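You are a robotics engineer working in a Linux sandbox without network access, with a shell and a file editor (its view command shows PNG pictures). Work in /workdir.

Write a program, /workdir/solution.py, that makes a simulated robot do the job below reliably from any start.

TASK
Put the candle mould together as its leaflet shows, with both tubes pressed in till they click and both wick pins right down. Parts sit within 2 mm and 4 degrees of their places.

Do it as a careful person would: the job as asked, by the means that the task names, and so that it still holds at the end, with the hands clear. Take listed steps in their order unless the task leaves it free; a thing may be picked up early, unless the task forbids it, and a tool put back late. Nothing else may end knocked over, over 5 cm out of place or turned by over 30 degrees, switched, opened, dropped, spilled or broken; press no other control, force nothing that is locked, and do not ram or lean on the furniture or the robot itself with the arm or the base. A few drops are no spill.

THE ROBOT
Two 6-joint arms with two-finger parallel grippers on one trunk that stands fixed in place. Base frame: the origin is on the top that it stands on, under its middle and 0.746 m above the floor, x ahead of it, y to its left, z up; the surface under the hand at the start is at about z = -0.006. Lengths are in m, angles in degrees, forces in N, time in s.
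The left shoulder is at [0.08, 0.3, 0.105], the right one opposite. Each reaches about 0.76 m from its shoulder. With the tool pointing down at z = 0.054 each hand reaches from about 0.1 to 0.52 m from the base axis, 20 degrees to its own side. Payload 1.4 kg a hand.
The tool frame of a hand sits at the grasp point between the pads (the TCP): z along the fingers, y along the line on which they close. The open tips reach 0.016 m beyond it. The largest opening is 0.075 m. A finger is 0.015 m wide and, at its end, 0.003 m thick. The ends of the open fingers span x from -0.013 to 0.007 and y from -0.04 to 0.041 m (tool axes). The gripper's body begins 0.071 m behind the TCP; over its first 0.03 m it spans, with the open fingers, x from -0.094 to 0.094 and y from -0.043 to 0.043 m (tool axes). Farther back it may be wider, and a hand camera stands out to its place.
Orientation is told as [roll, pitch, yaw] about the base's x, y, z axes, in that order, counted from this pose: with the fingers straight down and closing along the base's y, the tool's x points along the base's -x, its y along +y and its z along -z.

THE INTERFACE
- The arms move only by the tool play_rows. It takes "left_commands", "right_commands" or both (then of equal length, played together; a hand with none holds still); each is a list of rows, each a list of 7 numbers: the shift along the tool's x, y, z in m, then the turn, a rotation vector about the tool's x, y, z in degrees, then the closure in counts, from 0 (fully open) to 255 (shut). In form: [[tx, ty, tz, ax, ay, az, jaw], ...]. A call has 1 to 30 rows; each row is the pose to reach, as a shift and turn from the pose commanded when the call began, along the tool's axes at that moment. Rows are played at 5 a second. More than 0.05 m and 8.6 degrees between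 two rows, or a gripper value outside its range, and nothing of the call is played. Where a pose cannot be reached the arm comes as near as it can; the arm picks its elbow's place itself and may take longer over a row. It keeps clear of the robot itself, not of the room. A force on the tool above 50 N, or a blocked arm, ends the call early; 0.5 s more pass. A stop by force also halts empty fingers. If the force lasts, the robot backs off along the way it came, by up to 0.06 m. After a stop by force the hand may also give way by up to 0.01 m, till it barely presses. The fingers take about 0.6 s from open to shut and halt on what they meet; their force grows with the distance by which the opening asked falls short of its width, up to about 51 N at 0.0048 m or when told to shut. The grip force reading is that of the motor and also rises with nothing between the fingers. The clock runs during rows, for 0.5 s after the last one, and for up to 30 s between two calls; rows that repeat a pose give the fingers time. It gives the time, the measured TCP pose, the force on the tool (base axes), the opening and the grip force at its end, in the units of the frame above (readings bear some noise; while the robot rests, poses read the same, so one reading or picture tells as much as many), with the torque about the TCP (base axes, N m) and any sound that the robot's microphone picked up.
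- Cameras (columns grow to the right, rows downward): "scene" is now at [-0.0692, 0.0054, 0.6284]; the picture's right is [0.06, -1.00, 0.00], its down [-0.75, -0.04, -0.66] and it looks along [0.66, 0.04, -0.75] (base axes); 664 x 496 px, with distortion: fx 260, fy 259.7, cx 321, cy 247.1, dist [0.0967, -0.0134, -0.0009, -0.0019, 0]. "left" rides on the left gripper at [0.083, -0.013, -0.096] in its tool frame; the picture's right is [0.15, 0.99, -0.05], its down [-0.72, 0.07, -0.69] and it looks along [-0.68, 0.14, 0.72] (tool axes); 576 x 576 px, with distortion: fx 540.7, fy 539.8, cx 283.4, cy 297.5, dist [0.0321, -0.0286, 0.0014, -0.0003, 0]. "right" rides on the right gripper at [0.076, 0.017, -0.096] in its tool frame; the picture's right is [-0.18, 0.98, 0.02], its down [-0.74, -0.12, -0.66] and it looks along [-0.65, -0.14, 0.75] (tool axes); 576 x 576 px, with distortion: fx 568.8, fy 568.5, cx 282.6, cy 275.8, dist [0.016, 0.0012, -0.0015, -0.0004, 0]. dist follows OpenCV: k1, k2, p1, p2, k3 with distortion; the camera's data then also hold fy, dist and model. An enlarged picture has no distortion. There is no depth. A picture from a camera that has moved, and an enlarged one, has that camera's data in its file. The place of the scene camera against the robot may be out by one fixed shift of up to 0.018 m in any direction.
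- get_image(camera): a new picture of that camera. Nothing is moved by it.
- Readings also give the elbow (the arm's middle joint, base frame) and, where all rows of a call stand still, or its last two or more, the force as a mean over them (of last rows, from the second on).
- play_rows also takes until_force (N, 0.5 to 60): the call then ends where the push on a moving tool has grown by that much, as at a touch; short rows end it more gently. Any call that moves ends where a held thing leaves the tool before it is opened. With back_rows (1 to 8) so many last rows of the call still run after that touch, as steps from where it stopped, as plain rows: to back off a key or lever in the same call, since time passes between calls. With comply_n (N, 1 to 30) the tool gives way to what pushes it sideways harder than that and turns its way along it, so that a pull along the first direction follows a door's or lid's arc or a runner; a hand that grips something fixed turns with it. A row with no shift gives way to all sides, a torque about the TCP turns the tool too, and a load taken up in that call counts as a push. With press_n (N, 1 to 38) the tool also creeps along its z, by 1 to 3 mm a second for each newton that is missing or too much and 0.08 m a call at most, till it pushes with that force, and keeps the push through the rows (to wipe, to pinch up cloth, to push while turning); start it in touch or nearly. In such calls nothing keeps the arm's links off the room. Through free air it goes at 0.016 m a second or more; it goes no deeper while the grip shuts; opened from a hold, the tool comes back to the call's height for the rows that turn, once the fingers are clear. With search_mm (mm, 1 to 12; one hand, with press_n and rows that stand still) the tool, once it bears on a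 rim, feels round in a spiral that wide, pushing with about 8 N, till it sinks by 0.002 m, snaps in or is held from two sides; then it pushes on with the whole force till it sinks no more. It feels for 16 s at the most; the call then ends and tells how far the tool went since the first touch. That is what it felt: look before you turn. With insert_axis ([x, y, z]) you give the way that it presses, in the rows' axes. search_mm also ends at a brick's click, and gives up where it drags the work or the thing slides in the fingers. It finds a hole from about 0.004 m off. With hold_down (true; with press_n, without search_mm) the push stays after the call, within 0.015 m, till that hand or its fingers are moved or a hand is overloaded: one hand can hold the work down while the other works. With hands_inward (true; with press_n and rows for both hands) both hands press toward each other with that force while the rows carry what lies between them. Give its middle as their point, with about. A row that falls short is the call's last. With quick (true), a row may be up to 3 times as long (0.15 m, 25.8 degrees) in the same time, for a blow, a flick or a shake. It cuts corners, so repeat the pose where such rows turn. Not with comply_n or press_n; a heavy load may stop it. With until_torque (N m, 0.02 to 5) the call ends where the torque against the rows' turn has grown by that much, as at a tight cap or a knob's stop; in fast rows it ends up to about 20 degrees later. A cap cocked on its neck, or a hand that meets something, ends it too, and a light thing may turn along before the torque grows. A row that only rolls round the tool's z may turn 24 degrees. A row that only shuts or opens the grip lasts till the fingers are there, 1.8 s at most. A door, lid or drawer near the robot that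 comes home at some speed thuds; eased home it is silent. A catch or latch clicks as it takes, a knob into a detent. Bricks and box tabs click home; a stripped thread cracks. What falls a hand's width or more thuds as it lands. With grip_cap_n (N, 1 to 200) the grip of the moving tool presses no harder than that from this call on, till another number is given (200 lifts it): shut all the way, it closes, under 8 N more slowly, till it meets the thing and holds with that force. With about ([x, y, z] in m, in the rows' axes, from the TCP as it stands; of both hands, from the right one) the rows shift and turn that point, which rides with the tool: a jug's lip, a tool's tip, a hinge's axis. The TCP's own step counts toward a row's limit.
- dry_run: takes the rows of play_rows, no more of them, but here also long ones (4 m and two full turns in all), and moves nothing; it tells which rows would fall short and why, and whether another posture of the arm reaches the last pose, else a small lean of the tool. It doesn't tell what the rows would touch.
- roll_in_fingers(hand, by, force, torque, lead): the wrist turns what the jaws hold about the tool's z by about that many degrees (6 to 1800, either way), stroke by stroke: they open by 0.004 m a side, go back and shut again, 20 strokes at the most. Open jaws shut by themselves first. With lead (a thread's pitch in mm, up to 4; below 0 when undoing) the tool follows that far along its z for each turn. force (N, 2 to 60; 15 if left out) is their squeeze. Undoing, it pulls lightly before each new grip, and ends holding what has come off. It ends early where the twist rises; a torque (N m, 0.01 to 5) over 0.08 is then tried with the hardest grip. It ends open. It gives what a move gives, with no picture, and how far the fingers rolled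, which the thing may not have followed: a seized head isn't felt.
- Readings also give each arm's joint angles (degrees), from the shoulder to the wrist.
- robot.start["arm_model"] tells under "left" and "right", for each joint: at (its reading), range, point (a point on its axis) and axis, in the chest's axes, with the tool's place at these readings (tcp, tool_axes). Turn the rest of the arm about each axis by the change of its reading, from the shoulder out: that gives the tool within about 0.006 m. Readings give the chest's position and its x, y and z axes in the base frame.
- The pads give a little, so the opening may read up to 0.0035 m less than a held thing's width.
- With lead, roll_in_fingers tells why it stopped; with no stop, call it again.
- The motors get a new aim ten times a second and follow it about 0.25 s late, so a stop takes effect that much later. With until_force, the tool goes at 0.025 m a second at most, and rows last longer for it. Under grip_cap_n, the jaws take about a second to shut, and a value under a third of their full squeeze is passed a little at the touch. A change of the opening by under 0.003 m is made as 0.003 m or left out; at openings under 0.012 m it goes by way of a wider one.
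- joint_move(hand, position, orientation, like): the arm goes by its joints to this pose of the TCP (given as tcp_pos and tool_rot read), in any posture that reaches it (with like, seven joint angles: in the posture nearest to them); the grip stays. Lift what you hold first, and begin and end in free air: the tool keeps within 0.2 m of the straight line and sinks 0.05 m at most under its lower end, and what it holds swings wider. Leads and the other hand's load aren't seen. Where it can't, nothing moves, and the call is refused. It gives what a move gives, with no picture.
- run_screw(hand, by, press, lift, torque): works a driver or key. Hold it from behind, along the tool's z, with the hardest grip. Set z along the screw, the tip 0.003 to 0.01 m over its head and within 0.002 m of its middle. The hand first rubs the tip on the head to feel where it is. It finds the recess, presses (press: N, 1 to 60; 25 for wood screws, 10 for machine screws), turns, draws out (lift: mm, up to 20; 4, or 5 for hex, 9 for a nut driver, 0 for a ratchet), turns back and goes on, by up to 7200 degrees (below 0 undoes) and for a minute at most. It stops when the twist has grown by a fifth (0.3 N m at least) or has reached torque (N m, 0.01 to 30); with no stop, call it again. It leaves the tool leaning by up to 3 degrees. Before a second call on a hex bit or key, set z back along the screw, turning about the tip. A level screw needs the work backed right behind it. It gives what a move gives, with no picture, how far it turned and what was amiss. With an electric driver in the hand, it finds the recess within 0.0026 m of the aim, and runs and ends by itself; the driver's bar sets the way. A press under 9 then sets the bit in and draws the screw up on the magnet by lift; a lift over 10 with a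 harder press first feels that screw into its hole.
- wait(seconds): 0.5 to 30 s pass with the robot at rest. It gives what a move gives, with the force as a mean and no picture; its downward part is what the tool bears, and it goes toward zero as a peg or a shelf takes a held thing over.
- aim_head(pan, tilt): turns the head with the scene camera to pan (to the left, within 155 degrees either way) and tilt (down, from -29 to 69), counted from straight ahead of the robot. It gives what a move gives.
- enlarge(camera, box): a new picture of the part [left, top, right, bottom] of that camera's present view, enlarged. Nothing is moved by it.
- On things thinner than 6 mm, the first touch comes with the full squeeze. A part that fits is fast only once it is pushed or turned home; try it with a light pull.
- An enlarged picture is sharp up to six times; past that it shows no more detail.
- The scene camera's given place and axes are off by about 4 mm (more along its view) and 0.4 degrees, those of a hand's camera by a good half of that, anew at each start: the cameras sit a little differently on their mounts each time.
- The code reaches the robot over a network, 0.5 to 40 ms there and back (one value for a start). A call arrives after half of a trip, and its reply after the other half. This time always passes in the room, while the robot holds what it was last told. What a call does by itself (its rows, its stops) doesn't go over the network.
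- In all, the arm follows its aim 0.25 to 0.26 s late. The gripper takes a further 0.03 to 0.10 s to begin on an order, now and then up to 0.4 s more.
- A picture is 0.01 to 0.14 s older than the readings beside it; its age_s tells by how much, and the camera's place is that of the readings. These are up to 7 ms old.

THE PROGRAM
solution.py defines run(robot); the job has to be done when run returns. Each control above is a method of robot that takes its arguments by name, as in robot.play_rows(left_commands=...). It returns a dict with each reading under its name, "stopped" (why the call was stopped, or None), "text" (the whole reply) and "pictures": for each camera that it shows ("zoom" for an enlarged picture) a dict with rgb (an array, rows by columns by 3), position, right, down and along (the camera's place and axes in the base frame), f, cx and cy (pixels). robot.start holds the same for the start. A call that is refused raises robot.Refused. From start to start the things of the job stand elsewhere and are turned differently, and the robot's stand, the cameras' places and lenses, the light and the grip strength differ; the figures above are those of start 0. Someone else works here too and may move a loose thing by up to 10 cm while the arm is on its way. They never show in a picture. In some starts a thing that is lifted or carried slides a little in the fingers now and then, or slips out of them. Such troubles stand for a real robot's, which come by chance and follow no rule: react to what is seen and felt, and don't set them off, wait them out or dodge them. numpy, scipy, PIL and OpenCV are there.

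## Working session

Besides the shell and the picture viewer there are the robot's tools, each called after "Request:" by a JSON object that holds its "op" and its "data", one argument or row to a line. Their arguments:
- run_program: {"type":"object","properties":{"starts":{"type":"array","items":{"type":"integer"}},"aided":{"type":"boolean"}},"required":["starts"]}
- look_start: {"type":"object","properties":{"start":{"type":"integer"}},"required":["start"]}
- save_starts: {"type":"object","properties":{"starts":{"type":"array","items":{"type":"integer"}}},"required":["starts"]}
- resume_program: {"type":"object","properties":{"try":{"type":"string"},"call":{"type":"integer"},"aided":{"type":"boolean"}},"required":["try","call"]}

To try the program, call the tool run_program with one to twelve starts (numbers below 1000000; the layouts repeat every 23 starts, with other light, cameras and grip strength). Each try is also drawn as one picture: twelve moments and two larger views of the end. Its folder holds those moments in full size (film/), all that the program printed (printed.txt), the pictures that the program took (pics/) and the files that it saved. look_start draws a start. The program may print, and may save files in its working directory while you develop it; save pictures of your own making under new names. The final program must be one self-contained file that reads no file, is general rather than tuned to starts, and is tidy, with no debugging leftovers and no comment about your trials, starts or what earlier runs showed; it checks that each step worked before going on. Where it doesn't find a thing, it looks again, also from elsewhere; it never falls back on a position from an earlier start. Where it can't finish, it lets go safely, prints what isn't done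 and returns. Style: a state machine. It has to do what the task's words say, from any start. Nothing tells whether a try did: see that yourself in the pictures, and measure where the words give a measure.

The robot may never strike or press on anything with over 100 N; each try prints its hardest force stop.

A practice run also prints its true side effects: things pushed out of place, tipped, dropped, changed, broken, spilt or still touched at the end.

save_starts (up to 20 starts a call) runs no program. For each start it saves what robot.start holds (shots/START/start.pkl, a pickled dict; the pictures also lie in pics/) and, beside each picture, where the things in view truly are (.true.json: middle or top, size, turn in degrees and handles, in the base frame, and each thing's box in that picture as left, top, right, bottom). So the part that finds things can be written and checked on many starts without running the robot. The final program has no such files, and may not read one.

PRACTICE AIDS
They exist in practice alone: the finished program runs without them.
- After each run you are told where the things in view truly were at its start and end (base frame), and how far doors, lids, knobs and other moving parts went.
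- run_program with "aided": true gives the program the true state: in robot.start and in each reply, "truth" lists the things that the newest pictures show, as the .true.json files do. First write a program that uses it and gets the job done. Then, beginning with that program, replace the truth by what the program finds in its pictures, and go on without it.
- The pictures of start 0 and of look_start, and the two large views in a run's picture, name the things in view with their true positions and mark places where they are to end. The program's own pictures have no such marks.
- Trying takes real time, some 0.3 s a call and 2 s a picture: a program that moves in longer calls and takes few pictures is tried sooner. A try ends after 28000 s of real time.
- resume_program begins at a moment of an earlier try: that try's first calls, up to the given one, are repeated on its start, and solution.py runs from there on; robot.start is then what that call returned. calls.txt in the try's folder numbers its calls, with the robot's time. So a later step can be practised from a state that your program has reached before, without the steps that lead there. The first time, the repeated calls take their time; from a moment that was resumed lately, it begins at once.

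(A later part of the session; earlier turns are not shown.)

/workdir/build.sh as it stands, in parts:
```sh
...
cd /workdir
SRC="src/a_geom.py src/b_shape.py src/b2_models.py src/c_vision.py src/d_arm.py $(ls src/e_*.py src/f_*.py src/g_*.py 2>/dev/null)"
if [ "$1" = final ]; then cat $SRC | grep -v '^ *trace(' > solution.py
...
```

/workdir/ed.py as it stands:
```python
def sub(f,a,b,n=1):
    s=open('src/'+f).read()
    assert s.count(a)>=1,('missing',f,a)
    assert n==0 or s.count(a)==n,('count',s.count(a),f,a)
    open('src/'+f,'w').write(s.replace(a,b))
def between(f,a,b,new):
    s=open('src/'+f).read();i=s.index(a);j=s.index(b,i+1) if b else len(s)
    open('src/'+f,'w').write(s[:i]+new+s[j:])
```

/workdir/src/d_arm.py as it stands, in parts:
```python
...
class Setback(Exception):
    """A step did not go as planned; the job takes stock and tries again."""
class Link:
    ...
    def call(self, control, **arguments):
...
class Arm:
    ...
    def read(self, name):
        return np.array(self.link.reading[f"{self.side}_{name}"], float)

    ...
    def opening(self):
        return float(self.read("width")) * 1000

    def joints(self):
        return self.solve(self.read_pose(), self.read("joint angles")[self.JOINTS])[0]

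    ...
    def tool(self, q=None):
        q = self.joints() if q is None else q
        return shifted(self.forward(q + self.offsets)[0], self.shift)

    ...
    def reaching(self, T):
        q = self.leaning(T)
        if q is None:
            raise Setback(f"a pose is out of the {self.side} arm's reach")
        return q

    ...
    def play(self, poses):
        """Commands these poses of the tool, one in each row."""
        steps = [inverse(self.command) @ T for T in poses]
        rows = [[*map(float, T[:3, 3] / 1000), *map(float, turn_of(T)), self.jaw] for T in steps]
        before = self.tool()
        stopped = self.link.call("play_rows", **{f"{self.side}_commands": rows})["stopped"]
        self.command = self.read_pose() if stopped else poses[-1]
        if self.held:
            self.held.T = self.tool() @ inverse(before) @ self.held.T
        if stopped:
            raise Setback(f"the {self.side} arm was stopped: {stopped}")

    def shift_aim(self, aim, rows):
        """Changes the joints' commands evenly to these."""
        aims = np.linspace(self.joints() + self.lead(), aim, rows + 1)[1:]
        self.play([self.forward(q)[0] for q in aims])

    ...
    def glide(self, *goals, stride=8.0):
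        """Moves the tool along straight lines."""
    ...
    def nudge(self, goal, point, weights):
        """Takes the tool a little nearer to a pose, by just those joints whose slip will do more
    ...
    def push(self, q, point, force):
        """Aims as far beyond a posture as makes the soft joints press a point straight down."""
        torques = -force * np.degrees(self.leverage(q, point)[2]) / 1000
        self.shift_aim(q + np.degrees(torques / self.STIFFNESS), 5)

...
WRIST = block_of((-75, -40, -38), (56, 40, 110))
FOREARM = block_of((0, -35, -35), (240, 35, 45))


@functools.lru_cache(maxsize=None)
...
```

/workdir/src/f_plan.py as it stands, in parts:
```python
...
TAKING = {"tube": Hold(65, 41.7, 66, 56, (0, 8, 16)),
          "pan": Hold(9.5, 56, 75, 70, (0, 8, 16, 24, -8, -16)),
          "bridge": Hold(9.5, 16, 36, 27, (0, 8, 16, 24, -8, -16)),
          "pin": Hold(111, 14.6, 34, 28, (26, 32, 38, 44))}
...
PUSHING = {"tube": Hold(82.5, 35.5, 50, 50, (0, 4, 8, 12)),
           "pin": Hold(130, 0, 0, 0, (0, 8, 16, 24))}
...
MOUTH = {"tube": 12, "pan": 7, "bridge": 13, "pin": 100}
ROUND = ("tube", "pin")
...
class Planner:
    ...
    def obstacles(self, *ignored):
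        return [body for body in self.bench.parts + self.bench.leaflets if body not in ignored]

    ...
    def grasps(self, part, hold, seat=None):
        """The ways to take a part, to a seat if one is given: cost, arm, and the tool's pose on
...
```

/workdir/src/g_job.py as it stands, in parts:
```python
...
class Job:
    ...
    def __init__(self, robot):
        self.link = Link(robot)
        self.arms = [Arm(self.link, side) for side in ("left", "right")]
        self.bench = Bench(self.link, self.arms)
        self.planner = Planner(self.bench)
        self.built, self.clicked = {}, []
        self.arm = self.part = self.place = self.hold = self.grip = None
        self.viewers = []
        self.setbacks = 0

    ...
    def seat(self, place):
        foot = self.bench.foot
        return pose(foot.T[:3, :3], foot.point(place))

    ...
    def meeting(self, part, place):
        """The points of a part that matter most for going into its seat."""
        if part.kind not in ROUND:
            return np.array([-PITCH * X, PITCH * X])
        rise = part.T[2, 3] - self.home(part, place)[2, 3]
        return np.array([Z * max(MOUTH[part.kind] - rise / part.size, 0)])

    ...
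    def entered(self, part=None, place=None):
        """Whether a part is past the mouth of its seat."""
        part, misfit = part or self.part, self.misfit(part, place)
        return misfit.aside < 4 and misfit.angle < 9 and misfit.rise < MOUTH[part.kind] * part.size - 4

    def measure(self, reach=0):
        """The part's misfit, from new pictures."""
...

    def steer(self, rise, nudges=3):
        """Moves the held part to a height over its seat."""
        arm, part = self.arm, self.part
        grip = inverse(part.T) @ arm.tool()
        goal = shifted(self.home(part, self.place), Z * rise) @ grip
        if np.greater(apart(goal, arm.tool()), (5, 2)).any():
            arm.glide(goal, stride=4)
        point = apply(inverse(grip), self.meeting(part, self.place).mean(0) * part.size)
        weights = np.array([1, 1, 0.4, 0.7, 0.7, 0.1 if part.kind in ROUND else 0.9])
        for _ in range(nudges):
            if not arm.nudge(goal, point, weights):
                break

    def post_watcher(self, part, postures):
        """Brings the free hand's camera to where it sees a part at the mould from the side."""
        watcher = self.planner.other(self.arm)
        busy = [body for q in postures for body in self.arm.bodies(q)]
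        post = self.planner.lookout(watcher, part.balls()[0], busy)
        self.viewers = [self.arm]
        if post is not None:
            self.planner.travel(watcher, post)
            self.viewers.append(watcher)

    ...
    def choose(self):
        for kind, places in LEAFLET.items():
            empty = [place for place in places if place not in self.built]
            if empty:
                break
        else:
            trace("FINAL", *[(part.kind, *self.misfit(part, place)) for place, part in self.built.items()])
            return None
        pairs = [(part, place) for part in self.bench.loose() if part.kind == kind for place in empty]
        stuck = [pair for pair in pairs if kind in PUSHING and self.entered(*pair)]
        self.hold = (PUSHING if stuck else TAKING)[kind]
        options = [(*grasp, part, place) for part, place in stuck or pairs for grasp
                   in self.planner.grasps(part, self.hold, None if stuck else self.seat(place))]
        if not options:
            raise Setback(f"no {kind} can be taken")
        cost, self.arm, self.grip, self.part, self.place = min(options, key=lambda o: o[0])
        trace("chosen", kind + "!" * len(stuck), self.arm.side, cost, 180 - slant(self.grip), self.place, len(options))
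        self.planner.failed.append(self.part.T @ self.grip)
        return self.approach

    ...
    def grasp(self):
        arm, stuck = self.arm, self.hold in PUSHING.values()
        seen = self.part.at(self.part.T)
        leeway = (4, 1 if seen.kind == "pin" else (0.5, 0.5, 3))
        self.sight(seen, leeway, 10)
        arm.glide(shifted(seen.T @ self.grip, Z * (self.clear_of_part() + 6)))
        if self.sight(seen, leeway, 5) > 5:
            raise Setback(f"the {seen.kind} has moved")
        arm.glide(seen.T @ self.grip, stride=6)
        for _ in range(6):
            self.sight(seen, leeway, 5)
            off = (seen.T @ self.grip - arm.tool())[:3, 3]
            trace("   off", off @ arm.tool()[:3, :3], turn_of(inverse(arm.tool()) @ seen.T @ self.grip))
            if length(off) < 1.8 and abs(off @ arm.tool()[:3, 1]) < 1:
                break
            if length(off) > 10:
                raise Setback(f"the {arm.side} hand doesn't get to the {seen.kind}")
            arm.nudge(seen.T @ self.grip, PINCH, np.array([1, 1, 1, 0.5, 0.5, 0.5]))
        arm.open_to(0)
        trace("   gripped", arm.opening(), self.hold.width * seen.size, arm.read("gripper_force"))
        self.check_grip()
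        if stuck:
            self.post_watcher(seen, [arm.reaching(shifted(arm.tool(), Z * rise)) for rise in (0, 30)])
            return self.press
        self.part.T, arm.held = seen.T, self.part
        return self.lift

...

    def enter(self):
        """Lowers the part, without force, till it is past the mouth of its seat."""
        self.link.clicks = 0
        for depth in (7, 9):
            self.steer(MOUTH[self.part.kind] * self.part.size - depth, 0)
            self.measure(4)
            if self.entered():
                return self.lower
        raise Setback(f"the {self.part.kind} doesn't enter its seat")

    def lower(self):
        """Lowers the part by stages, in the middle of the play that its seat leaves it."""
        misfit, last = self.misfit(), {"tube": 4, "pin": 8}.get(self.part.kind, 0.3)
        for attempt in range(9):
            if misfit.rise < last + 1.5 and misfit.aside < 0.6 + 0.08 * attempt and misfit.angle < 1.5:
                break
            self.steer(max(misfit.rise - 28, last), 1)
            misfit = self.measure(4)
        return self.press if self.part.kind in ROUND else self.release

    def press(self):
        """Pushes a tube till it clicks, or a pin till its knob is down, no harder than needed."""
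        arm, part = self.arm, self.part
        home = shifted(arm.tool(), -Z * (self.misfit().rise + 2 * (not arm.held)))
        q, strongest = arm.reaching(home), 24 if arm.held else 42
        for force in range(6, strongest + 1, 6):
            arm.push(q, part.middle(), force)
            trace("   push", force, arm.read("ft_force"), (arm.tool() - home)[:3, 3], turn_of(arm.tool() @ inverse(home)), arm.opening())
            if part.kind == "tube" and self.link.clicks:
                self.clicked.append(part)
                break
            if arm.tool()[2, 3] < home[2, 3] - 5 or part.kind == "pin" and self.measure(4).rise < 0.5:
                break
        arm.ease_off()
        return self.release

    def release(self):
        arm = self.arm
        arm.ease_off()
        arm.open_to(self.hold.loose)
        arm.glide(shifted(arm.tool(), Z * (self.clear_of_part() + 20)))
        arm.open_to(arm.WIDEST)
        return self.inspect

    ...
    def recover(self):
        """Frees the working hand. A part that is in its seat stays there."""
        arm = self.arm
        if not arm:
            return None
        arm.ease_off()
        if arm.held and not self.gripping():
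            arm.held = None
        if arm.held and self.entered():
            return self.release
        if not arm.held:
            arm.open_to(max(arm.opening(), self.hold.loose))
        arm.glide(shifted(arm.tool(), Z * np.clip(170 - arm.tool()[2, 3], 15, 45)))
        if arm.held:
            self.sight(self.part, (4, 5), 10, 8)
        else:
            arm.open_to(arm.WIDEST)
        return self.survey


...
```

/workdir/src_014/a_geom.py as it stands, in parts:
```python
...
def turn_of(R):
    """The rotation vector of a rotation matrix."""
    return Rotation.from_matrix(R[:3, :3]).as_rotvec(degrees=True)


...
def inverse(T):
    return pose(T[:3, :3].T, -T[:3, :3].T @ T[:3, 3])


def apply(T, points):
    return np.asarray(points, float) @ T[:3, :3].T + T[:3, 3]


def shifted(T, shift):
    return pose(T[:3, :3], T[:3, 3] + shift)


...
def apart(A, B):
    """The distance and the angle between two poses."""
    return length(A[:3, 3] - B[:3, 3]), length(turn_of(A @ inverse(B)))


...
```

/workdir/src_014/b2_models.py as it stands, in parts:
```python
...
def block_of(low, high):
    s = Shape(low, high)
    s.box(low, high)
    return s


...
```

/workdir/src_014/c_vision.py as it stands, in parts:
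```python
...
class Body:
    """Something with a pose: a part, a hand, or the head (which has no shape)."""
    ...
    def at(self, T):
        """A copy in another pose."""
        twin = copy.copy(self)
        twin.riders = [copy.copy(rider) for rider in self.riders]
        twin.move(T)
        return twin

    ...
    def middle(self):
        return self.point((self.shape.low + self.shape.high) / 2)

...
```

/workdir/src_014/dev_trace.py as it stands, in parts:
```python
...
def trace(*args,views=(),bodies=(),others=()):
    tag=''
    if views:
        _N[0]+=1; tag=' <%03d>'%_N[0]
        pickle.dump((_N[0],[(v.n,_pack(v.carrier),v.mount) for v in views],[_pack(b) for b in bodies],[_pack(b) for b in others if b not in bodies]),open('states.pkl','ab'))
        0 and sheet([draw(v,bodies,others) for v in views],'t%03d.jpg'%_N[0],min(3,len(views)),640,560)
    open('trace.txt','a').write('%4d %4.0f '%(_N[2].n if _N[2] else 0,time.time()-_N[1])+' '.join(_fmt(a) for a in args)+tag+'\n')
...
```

```bash
cd /workdir && for s in 2 3; do grep -E 'travel|arrived' runs/016_start$s/trace.txt | tail -4; done; for s in 0 1 2 3; do grep -E '^#|out of reach|blocked' runs/016_start$s/texts.txt | grep -B1 -E 'out of reach|blocked' | grep -v '^--' | paste - - | cut -c1-230; done;  awk '$1>=320 && $1<=356' runs/016_start1/trace.txt | grep -v 'confirm\|track' | cut -c1-170 | sed 's/ \+/ /g'
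```

```text
  32   59       arrived [ 0.06 -0.16 -0.22  0.06 -0.11  0.14] [-0.   -0.34  0.5  -0.28 -0.06  0.16]
  33   62 travel right 1 -0.05 [91.60 58.37] [103.34  12.11  83.94  75.7  125.17 105.88]
  34   63       arrived [-19.97 -17.91  14.99  -8.63 -22.73 -30.31] [ 20.13  18.41 -15.26   8.85  22.95  30.61]
  35   65 travel right 1 0.02 [88.81 72.66] [-40.02 -19.05  95.56  73.5   89.99  -0.01]
  21   36       arrived [ 0.24 -0.32 -0.08 -0.1   0.3   0.12] [-0.39 -0.18  0.36 -0.11 -0.52  0.18]
  22   39 travel left 1 -0.05 [100.77 77.77] [ 93.61  -0.45 100.1   81.44 125.99  91.85]
  23   40       arrived [-7.28 -3.38  1.68 -1.73 -6.21 -3.08] [ 7.43  3.88 -1.96  1.95  6.43  3.38]
  24   43 travel left 1 -0.01 [82.59 92.35] [-40.01 -19.06  95.55  73.52  90.    -0.01]
#34 play_rows {}	right hand out of reach, approached as far as the arm can: row 7 (row 7: the arm would meet the robot's body; short by 0.01 m and 3.0 degrees)
#23 play_rows {}	left hand out of reach, approached as far as the arm can: row 14 (row 14: the arm would meet the robot's body; short by 0.011 m and 4.0 degrees)
 321 544 misfit pin [ -0.27 0.3 101.42] [-0.37 -0.4 0. ] F [-0.6 0.3 4.9] surprise [ 0.02 -0.08 0.24]
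 321 544 == lower
 322 552 nudge [-11.31 5.12 -18.03 2.08 3.9 0.05] [0. 1.85 1.54 1.08 0. 1.19] [ 0.05 1.49 1.97 0.62 -0.24 0.23]
 326 559 misfit pin [ 1.07 0.04 87.87] [ 0.54 3.01 -0. ] F [0.1 2.2 7.3] surprise [-12.72 6.11 0.42]
 327 567 nudge [ -9.66 4.29 -19.43 1.98 3.55 0.04] [0.24 0.95 2.64 0. 0. 0.43] [ 0.21 1.21 2.25 0.17 -0.03 0.45]
 331 575 misfit pin [ 1.55 -0.3 76.33] [ 0.17 1.34 -0. ] F [-0.8 2.2 8.8] surprise [-10.04 4.86 -0.39]
 332 583 nudge [-16.24 6.35 -25.37 2.5 4.69 -0.18] [0.5 1.45 2.37 1.57 0. 0.94] [ 0.4 1.08 2.85 0.97 -0.27 0.57]
 336 591 misfit pin [ 7. 0.51 71.1 ] [2.6 1.2 0. ] F [-1.5 2. 9.5] surprise [-13.07 10.67 0.62]
 337 598 nudge [-20.29 4.94 -27.38 2.42 5.47 -0.7 ] [0.95 1.39 1.93 2.72 0. 1.37] [ 0.49 1.03 2.49 1.99 -1.03 0.72]
 344 610 misfit pin [ 2.33 -0.86 70.79] [ 1.11 7.32 -0. ] F [-1.5 1.2 8. ] surprise [-27.5 7.9 1.7]
 345 612 SETBACK play_rows was refused: row 1 steps farther than a row can; nothing moved
 345 612 == recover
 350 625 sight 0.78 121 [-4.24 1.68 -1.86 1.04 2.97 0.07] <107>
 350 625 == survey
 350 625 travel right 1 -0.05 [49.25 182.46] [-39.14 -19.9 95.41 69.96 91.28 -1.49]
 352 635 arrived [ 0.02 -0.08 -0.32 0.07 -0.03 -0.17] [-0.17 -0.42 0.6 -0.26 0.04 0.47]
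 352 635 travel left 3 -0.05 [-5.79 93.88] [-39.76 -18.82 95.67 73.17 88.27 -0.94]
 353 642 arrived [-0.07 0.18 -0.28 0.42 -0.03 -0.22] [ 0.07 -0.68 0.56 -0.64 0.02 0.22]
 356 644 == carry
 356 645 travel left 5 -0.01 [94.13 13.28] [ 28.6 -38.43 115.79 45.29 80.89 -5.16]
```

```bash
cd /workdir && cat > tr.sh <<'E'
#!/bin/bash
# tr.sh RUN a b [exclude-regex]
awk -v a=$2 -v b=$3 '$1>=a && $1<=b {$2="";print}' runs/$1/trace.txt | grep -vE "${4:-confirm|track|arrived}" | sed 's/ \+/ /g; s/\[ /[/g; s/ \]/]/g; s/\([0-9]\.[0-9]\)[0-9]\([] ]\)/\1\2/g' | cut -c1-170
E
chmod +x tr.sh; ./tr.sh 016_start1 300 321; echo;  ./tr.sh 016_start0 296 380
```

```text
300 sight 0.8 143 [1.6 -1.1 0.8 -0.4 -0.8 -0.4] <097>
300 == carry
300 travel left 3 -0.0 [18.0 13.6] [33.6 -6.4 78.9 83.1 91.8 7.5]
301 travel right 1 -0.0 [182.1 43.5] [65.4 2.1 59.3 77.9 91.0 -61.8]
303 == align
306 misfit pin [4.6 -3.7 118.6] [-1.4 -2.6 0.] F [-0.3 -0.1 0.8] surprise [5.1 -4.2 0.0]
307 nudge [-1.0 0.3 0.4 0.0 -0. 0.1] [0. -0.3 0.2 0. 0. 0.2] [0.0 0.4 0. 0.4 0.0 0.1]
308 nudge [1.4 -0.7 0.8 0.0 -0.3 -0.1] [0. 0.2 -0.3 0. 0. 0.] [0.0 -0.6 0.3 -0.0 0.0 0.2]
309 nudge [1.1 -0.5 1.6 -0.1 -0.5 -0.0] [0. 0. -0.3 0. 0. 0.] [-0.0 0.2 -0.4 -0.1 -0.0 0.1]
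313 misfit pin [-0.1 0.1 109.1] [0.0 0.1 -0.] F [-1. 0.3 -0.6] surprise [-0.2 -0.1 -0.0]
313 == enter
317 misfit pin [-0.5 0.5 101.7] [-0.2 -0.4 0.] F [0.7 0.2 2.3] surprise [0.1 0.3 0.5]
321 misfit pin [-0.2 0.3 101.4] [-0.3 -0.4 0.] F [-0.6 0.3 4.9] surprise [0.0 -0.0 0.2]
321 == lower

296 travel right 1 -0.0 [150.9 44.4] [46.5 -16.3 85.2 78.8 87.1 -64.4]
298 == align
301 misfit pin [2.3 -1.7 106.3] [-0.7 0.2 0.] F [0.8 0.2 -0.5] surprise [1.6 -3.1 -0.0]
302 nudge [1.0 -1.2 0.3 -0.1 -0.4 0.2] [0. 0. 0. 0. -0.7 -2.4] [0.3 -0.6 0.5 -0.6 0.5 0.4]
303 nudge [-0.5 -0.5 0.5 -0.1 0.3 2.7] [0. 0. 0. 0. 0. 0.4] [0.0 -0.2 0.0 -0.2 -0.4 -0.2]
304 nudge [0.3 -0.6 1.6 -0.1 -0.0 2.3] [0. 0. -0.2 0. 0. 0.2] [0.1 -0.2 -0.0 -0.0 -0.0 0.4]
308 misfit pin [-0.6 0.3 95.7] [0.3 -0.0 0.] F [0.2 0.4 -1.2] surprise [-0.4 -0.4 -0.1]
308 == enter
312 misfit pin [-0.8 0.9 90.0] [0.1 -0.2 -0.] F [0.9 -1.3 1.6] surprise [-0.7 -0.3 0.1]
316 misfit pin [-0.2 0.2 89.3] [-0.2 -0.2 0.] F [0.5 -0.5 3.2] surprise [0.2 0.1 0.3]
316 == lower
317 nudge [-0.9 1.8 -18.4 1.7 1.9 -0.0] [0. 2.6 0.4 0. 0. -0.5] [-0.1 1.9 1.4 -0.8 -0.0 -0.1]
321 misfit pin [0.9 -1.2 76.3] [-1.4 -1.4 -0.] F [-2.2 1.5 6.6] surprise [0.4 0.6 -0.2]
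322 nudge [-1.5 1.2 -17.5 1.6 1.6 -0.1] [0. 2.5 0.3 0. 0. 0.] [0.0 2.3 1.5 -1.0 0.0 -0.1]
326 misfit pin [1.0 -1.3 62.2] [-0.7 -1.1 0.] F [-2.5 2. 7.3] surprise [-0.3 0.2 1.0]
327 nudge [-1.2 1.1 -15.7 1.3 1.4 -0.0] [0. 2.2 0.3 0. 0. 0.] [-0.0 1.9 1.5 -1.0 -0.0 -0.0]
331 misfit pin [1.1 -1.2 48.9] [-1.0 -1.2 -0.] F [-1. 2.4 7.4] surprise [-0.3 0.2 -0.2]
332 nudge [-1.0 1.2 -15.9 1.4 1.4 -0.0] [0. 2.2 0.3 0. 0. -0.2] [0.0 2.1 1.4 -1.0 0.0 -0.0]
336 misfit pin [1.1 -1.1 33.7] [-1. -1.0 0.] F [-2.6 3.1 6.6] surprise [-0.0 0.1 -0.0]
337 nudge [-1.0 1.3 -16.6 1.4 1.3 0.0] [0. 1.6 1.4 -1.0 0. -0.3] [0.0 2.0 1.7 -1.3 0.1 -0.0]
341 misfit pin [1.1 -1.2 22.2] [-1.3 -1.3 -0.] F [-0.8 0.9 8.9] surprise [0.2 0.5 -0.1]
342 nudge [-0.9 1.3 -14.2 1.3 1.3 -0.] [0. 1.9 0.3 0. 0. -0.4] [-0. 2.1 1.1 -0.8 0.1 -0.0]
346 misfit pin [1.1 -1.3 20.8] [-1.0 -1.3 -0.] F [-1.7 3. 8.1] surprise [0.8 0.4 -0.0]
347 nudge [-1.5 1.3 -12.6 1.2 1.2 -0.1] [0. 1.6 0.4 0. 0. 0.] [-0.0 1.8 1.1 -0.6 -0.1 -0.1]
351 misfit pin [1.2 -1.3 20.7] [-1.0 -1.3 -0.] F [-1.1 1.3 7.9] surprise [0.1 0.1 0.3]
352 nudge [-1.5 1.1 -12.6 1.2 1.3 -0.1] [0. 1.7 0.3 0. 0. 0.2] [-0.0 1.9 1.0 -0.6 -0.1 -0.1]
356 misfit pin [1.2 -1.3 20.6] [-1.1 -1.2 0.] F [-1.2 1.6 5.4] surprise [-0.1 -0.0 0.1]
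357 nudge [-1.7 0.7 -12.8 1.1 1.2 0.] [0. 1.7 0.4 0. -0.4 -1.1] [0.0 1.8 1.2 -0.7 -0.0 0.0]
361 misfit pin [1.2 -1.3 20.3] [-1. -1.4 0.] F [-2.1 1.5 7.8] surprise [0.5 0.3 0.0]
361 == press
362 push 6 [0.2 -1.3 8.5] [-0.2 0.6 5.6] [-0.1 -0.3 -0.1] 13.00
365 misfit pin [0.9 -1.1 5.5] [-1.1 -1.7 -0.] F [0.2 -1.3 8.5] surprise [0.1 -0.6 -0.1]
366 push 12 [-1.2 1.2 12.2] [-0.8 2.7 3.2] [0.0 -0.1 0.0] 13.00
369 misfit pin [-0.1 -0.3 4.1] [-0.9 -1.6 0.] F [-1.2 1.2 12.2] surprise [-0.4 -1.4 1.0]
370 push 18 [-0.4 -0.1 19.1] [-2.6 4.7 -1.9] [1.0 0.4 -0.0] 13.00
373 misfit pin [-1.7 -0.1 1.5] [-0. -0.9 -0.] F [-0.4 -0.1 19.1] surprise [0.2 -2.1 0.4]
374 push 24 [0.5 -0.2 22.2] [-3.9 6.3 -7.8] [1.9 1.2 -0.0] 13.00
376 == release
379 == inspect
```

```bash
cd /workdir; ./tr.sh 016_start0 60 185 'confirm|track|arrived|nudge|sight|travel|==|misfit' ; echo; ./tr.sh 016_start1 50 175 'confirm|track|arrived|nudge|sight|travel|==|misfit'; ./tr.sh 016_start0 455 487
```

```text
83 push 6 [-0.1 0. 6.] [0.7 -0.5 0.3] [0.0 -0.1 0.1] 37.40
84 push 12 [1.8 -1.1 14.7] [0.6 -0.4 -0.4] [0.0 -0.1 0.1] 37.40
85 push 18 [0.9 -0.1 18.6] [0.7 -0.3 -0.8] [0.1 -0.1 0.1] 37.40
86 !! play_rows None heard: snap
86 push 24 [-1.1 2.1 22.1] [0.2 -0.5 -2.1] [0.2 -0.0 -0.] 37.40
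93 RESULT tube 0.3 -0.4 0.06
102 chosen tube left 2.2 0.0 [34.0 0 14.0] 55
109 off [0.3 0.5 0.5] [-0.1 0.0 0.2]
110 gripped 36.7 39.1 51.4
134 push 6 [0.8 -1. 7.8] [0.4 1.6 0.4] [0.3 -0.1 0.2] 36.70
135 push 12 [0.1 -0.5 11.8] [0.3 1.9 -0.1] [0.5 -0.1 0.1] 36.70
136 push 18 [-0.6 -0.2 17.9] [0.4 2.3 -0.5] [0.6 -0.2 0.1] 36.70
137 push 24 [-0.5 0.4 22.9] [-0.2 2.7 -1.9] [0.9 0.1 0.] 36.70
145 RESULT tube 0.4 1.1 0.15
145 SETBACK the tube hasn't clicked
159 chosen tube! left 1.0 0.0 [34.0 0 14.0] 64
166 off [-0.4 0.2 -0.9] [-0.0 -0.1 -0.0]
167 gripped 32.8 33.3 50.8
170 push 6 [1.6 0.4 10.] [-0.6 -0.7 2.6] [-0. -0. -0.1] 32.80
171 push 12 [-0.1 0.7 12.5] [-0.8 -0.7 2.1] [-0.1 0.0 -0.] 32.80
172 push 18 [-0.5 0.8 19.1] [-0.9 -0.5 1.6] [-0.0 0.0 -0.1] 32.80
173 !! play_rows None heard: snap
173 push 24 [1.8 -0.6 23.4] [-0.2 -0.3 0.0] [-0.1 0.0 -0.] 32.80
180 RESULT tube 0.2 -0.0 0.28

51 off [0.5 0.2 0.8] [-0. -0.0 0.5]
52 gripped 41.8 44.0 58.4
70 push 6 [-1. -0.1 5.8] [0.7 -0.7 -0.1] [-0.0 -0.1 0.] 41.80
71 push 12 [-0.3 0. 9.5] [0.9 -0.7 -0.6] [-0. -0.2 -0.] 41.80
72 push 18 [0.1 -0.2 17.] [0.8 -0.7 -1.2] [0.0 -0.1 -0.] 41.80
73 push 24 [-0.6 0. 21.7] [1.1 -0.6 -1.7] [0.0 -0.0 0.1] 41.80
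81 RESULT tube 0.3 1.5 0.24
81 SETBACK the tube hasn't clicked
95 chosen tube! left 0.7 0.0 [34.0 0 14.0] 63
102 off [0.0 0.5 1.7] [-0.0 -0.0 0.6]
104 off [0.0 0.1 0.1] [-0.0 -0.4 0.4]
105 gripped 36.5 37.5 58.5
108 push 6 [1.5 0.4 9.7] [0.4 -0.4 2.9] [-0.0 -0.0 0.] 36.10
109 push 12 [0.5 -0.2 12.9] [0.7 0.1 2.4] [-0.0 -0.0 0.1] 36.10
110 push 18 [-0.1 -0.2 16.3] [0.7 -0.2 2.0] [0.0 -0.1 0.1] 36.10
111 !! play_rows None heard: snap
111 push 24 [-0.3 1. 22.3] [0.8 -0.0 0.0] [0.1 -0.1 -0.] 36.10
119 RESULT tube 0.3 0.2 0.24
129 chosen tube left 1.7 0.0 [-34.0 0 14.0] 47
136 off [0. -0.4 1.7] [-0. 0.1 0.3]
138 off [-0.2 -0.4 -0.7] [-0.0 -0.3 -0.1]
139 gripped 42.2 44.0 58.0
164 push 6 [-0.1 -0.5 6.] [0.6 -1.0 0.6] [-0.0 -0.0 -0.] 42.20
165 push 12 [-0.2 -0.3 12.1] [0.8 -0.6 -0.1] [0.1 -0.1 -0.1] 42.20
166 push 18 [0.9 -0.1 17.1] [0.5 -0.6 -0.6] [0.1 -0.1 -0.1] 42.20
167 !! play_rows None heard: snap
167 push 24 [0.2 -0.1 22.2] [0.7 0.0 -1.9] [0.2 -0.2 -0.2] 41.80
175 RESULT tube 0.0 0.1 0.06
456 misfit pin [1.0 -0.9 12.9] [-0.5 -0.4 -0.] F [-0.1 0.7 4.7] surprise [0.0 0.0 -0.0]
457 nudge [-1.1 0.9 -5.0 0.5 0.4 -0.1] [0. 0.5 0.4 0. 0. -0.5] [0.1 0.8 0.8 -0.4 0.3 -0.0]
461 misfit pin [1.0 -0.9 12.7] [-0.5 -0.5 -0.] F [-0.4 1.4 4.1] surprise [-0.0 -0.0 0.0]
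461 nudge [-1.0 0.9 -4.7 0.5 0.5 -0.] [0. 0.8 0. 0.4 0. -0.6] [0.0 1.1 0.8 -0.1 0.1 -0.6]
465 misfit pin [1.0 -1.0 12.8] [-0.6 -0.7 -0.] F [-1.8 0.5 4.1] surprise [-0.2 -0.4 0.0]
465 == press
466 push 6 [-0.9 0.3 6.7] [-0.6 0.8 3.2] [0.1 -0.2 0.1] 12.60
469 misfit pin [0.5 -0.6 3.5] [-0.5 -0.9 0.] F [-0.9 0.3 6.7] surprise [0.0 -0.5 0.3]
470 push 12 [0.4 -0.6 8.] [-0.4 2.3 -0.2] [0.6 0.2 0.2] 12.60
473 misfit pin [0.0 -0.6 -0.5] [-0.0 -0.3 -0.] F [0.4 -0.6 8.] surprise [-0.5 -1.8 -0.4]
475 == release
478 == inspect
481 misfit pin [-0.1 -0.2 -0.7] [-0.6 -0.3 -0.] F [-1.1 0.5 -0.5] surprise [0.1 1.9 -0.7]
481 RESULT pin 0.3 -0.7 0.73
481 == survey
481 travel right 1 -0.0 [65.2 218.8] [-39.1 -19.5 95.8 77.2 90.9 0.8]
483 travel left 1 -0.0 [27.8 110.0] [-40.2 -19.3 95.2 75.7 88.3 1.1]
487 == choose
487 FINAL [tube 0.3 -0.4 0.2] [tube 0.2 -0.0 0.3] [pan 0.7 0.3 1.2] [bridge 1.0 0.8 1.1] [pin 1.1 -1.7 1.2] [pin 0.3 -0.7 0.7]
```

```bash
cd /workdir
python3 - <<'E'
from ed import *
f='d_arm.py'
sub(f,'''        stopped = self.link.call("play_rows", **{f"{self.side}_commands": rows})["stopped"]
''','''        reply = self.link.call("play_rows", **{f"{self.side}_commands": rows})
        stopped = reply["stopped"] or "out of reach" * ("out of reach" in reply["text"])
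''')
sub(f,'''        self.shift_aim(q + np.degrees(torques / self.STIFFNESS), 5)''','''        trail = self.TRAIL * np.tanh((q - self.joints()) / 0.5)
        self.shift_aim(q + trail + np.degrees(torques / self.STIFFNESS), 5)''')
sub(f,'''FOREARM = block_of((0, -35, -35), (240, 35, 45))
''','''FOREARM = block_of((0, -35, -35), (240, 35, 45))
MAST = Body("mast", np.eye(4), block_of((-120, -60, 0), (30, 60, 680)))
''')
f='f_plan.py'
sub(f,'''        return [body for body in self.bench.parts + self.bench.leaflets if body not in ignored]''','''        bodies = [MAST, *self.bench.parts, *self.bench.leaflets]
        return [body for body in bodies if body not in ignored]''')
f='g_job.py'
sub(f,"MOUTH[part.kind] * part.size - 4","MOUTH[part.kind] * part.size - 3")
sub(f,'''        self.viewers = []
''','''        self.viewers, self.engaged = [], False
''')
between(f,"        stuck = [pair for","        if not options:",'''        stuck = [pair for pair in pairs if kind in PUSHING and self.entered(*pair)][:1]
        self.engaged = bool(stuck)
        self.hold = (PUSHING if stuck and self.misfit(*stuck[0]).rise < 10 else TAKING)[kind]
        options = [(*grasp, part, place) for part, place in stuck or pairs for grasp
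                   in self.planner.grasps(part, self.hold, None if stuck else self.seat(place))]
''')
sub(f,'''        arm, stuck = self.arm, self.hold in PUSHING.values()
        seen = self.part.at(self.part.T)
''','''        arm, seen = self.arm, self.part.at(self.part.T)
''')
sub(f,'''        if stuck:
            self.post_watcher(seen, [arm.reaching(shifted(arm.tool(), Z * rise)) for rise in (0, 30)])
            return self.press
''','''        if self.engaged:
            rises = (-self.misfit().rise, 0, 30)
            self.post_watcher(seen, [arm.reaching(shifted(arm.tool(), Z * rise)) for rise in rises])
            if self.hold in PUSHING.values():
                return self.press
            arm.held = self.part
            return self.slide
''')
between(f,"    def steer(self","    def post_watcher",'''    def over_seat(self, rise):
        """The tool's pose with the held part at a height over its seat."""
        grip = inverse(self.part.T) @ self.arm.tool()
        return shifted(self.home(self.part, self.place), Z * rise) @ grip

    def steer(self, rise, nudges=3):
        """Moves the held part to a height over its seat."""
        arm, part, goal = self.arm, self.part, self.over_seat(rise)
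        if np.greater(apart(goal, arm.tool()), (5, 2)).any() or not nudges:
            arm.glide(goal, stride=4)
        point = apply(inverse(arm.tool()), part.point(self.meeting(part, self.place).mean(0)))
        weights = np.array([1, 1, 0.4, 0.7, 0.7, 0.2 if part.kind in ROUND else 0.9])
        for _ in range(nudges):
            if not arm.nudge(goal, point, weights):
                break

''')
between(f,"    def enter(self","    def release(",'''    def enter(self):
        """Lowers the part, without force, till it is past the mouth of its seat."""
        self.link.clicks = 0
        for depth in (7, 9):
            self.steer(MOUTH[self.part.kind] * self.part.size - depth, 0)
            self.engaged = self.entered()
            self.measure(4)
            self.engaged = self.entered()
            if self.engaged:
                return self.slide if self.part.kind == "pin" else self.lower
        raise Setback(f"the {self.part.kind} doesn't enter its seat")

    def lower(self):
        """Lowers the part in the middle of the play that its seat leaves it."""
        misfit, tube = self.misfit(), self.part.kind == "tube"
        rise = 4 if tube else 0.3
        for attempt in range(7):
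            if misfit.rise < rise + 2 and misfit.aside < 0.6 + 0.08 * attempt and misfit.angle < 1.5:
                break
            self.steer(rise, 1)
            misfit = self.measure(4)
        return self.press if tube else self.release

    def slide(self):
        """Pushes a pin down through the tight hole in the bridge, with just the force it needs."""
        force = 4
        for stroke in range(30):
            rise = (self.misfit() if stroke % 4 != 3 else self.measure(4)).rise - 7
            if rise < 0:
                return self.press
            self.arm.push(self.arm.reaching(self.over_seat(rise)), self.part.middle(), force)
            trace("   slide", force, self.arm.read("ft_force"), *self.misfit())
            force = np.clip(force + 0.3 * (self.misfit().rise - rise), 1, 20)
        raise Setback("the pin doesn't slide down")

    def press(self):
        """Pushes a tube till it clicks, or a pin till its knob is down, no harder than needed."""
        arm, part = self.arm, self.part
        home = self.over_seat(0) if arm.held else shifted(arm.tool(), -Z * (self.misfit().rise + 2))
        strongest = 42 if not arm.held else 30 if part.kind == "tube" else 22
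        for force in range(6, strongest + 1, 4):
            arm.push(arm.reaching(home), part.middle(), force)
            trace("   push", force, arm.read("ft_force"), (arm.tool() - home)[:3, 3], turn_of(arm.tool() @ inverse(home)), arm.opening())
            if part.kind == "tube" and self.link.clicks:
                self.clicked.append(part)
                break
            if arm.tool()[2, 3] < home[2, 3] - 4.5 or part.kind == "pin" and force > 6 and self.measure(4).rise < 0.2:
                break
        return self.release

''')
sub(f,"if arm.held and self.entered():","if arm.held and self.engaged:")
E
./build.sh
```

```text
(no output)
```

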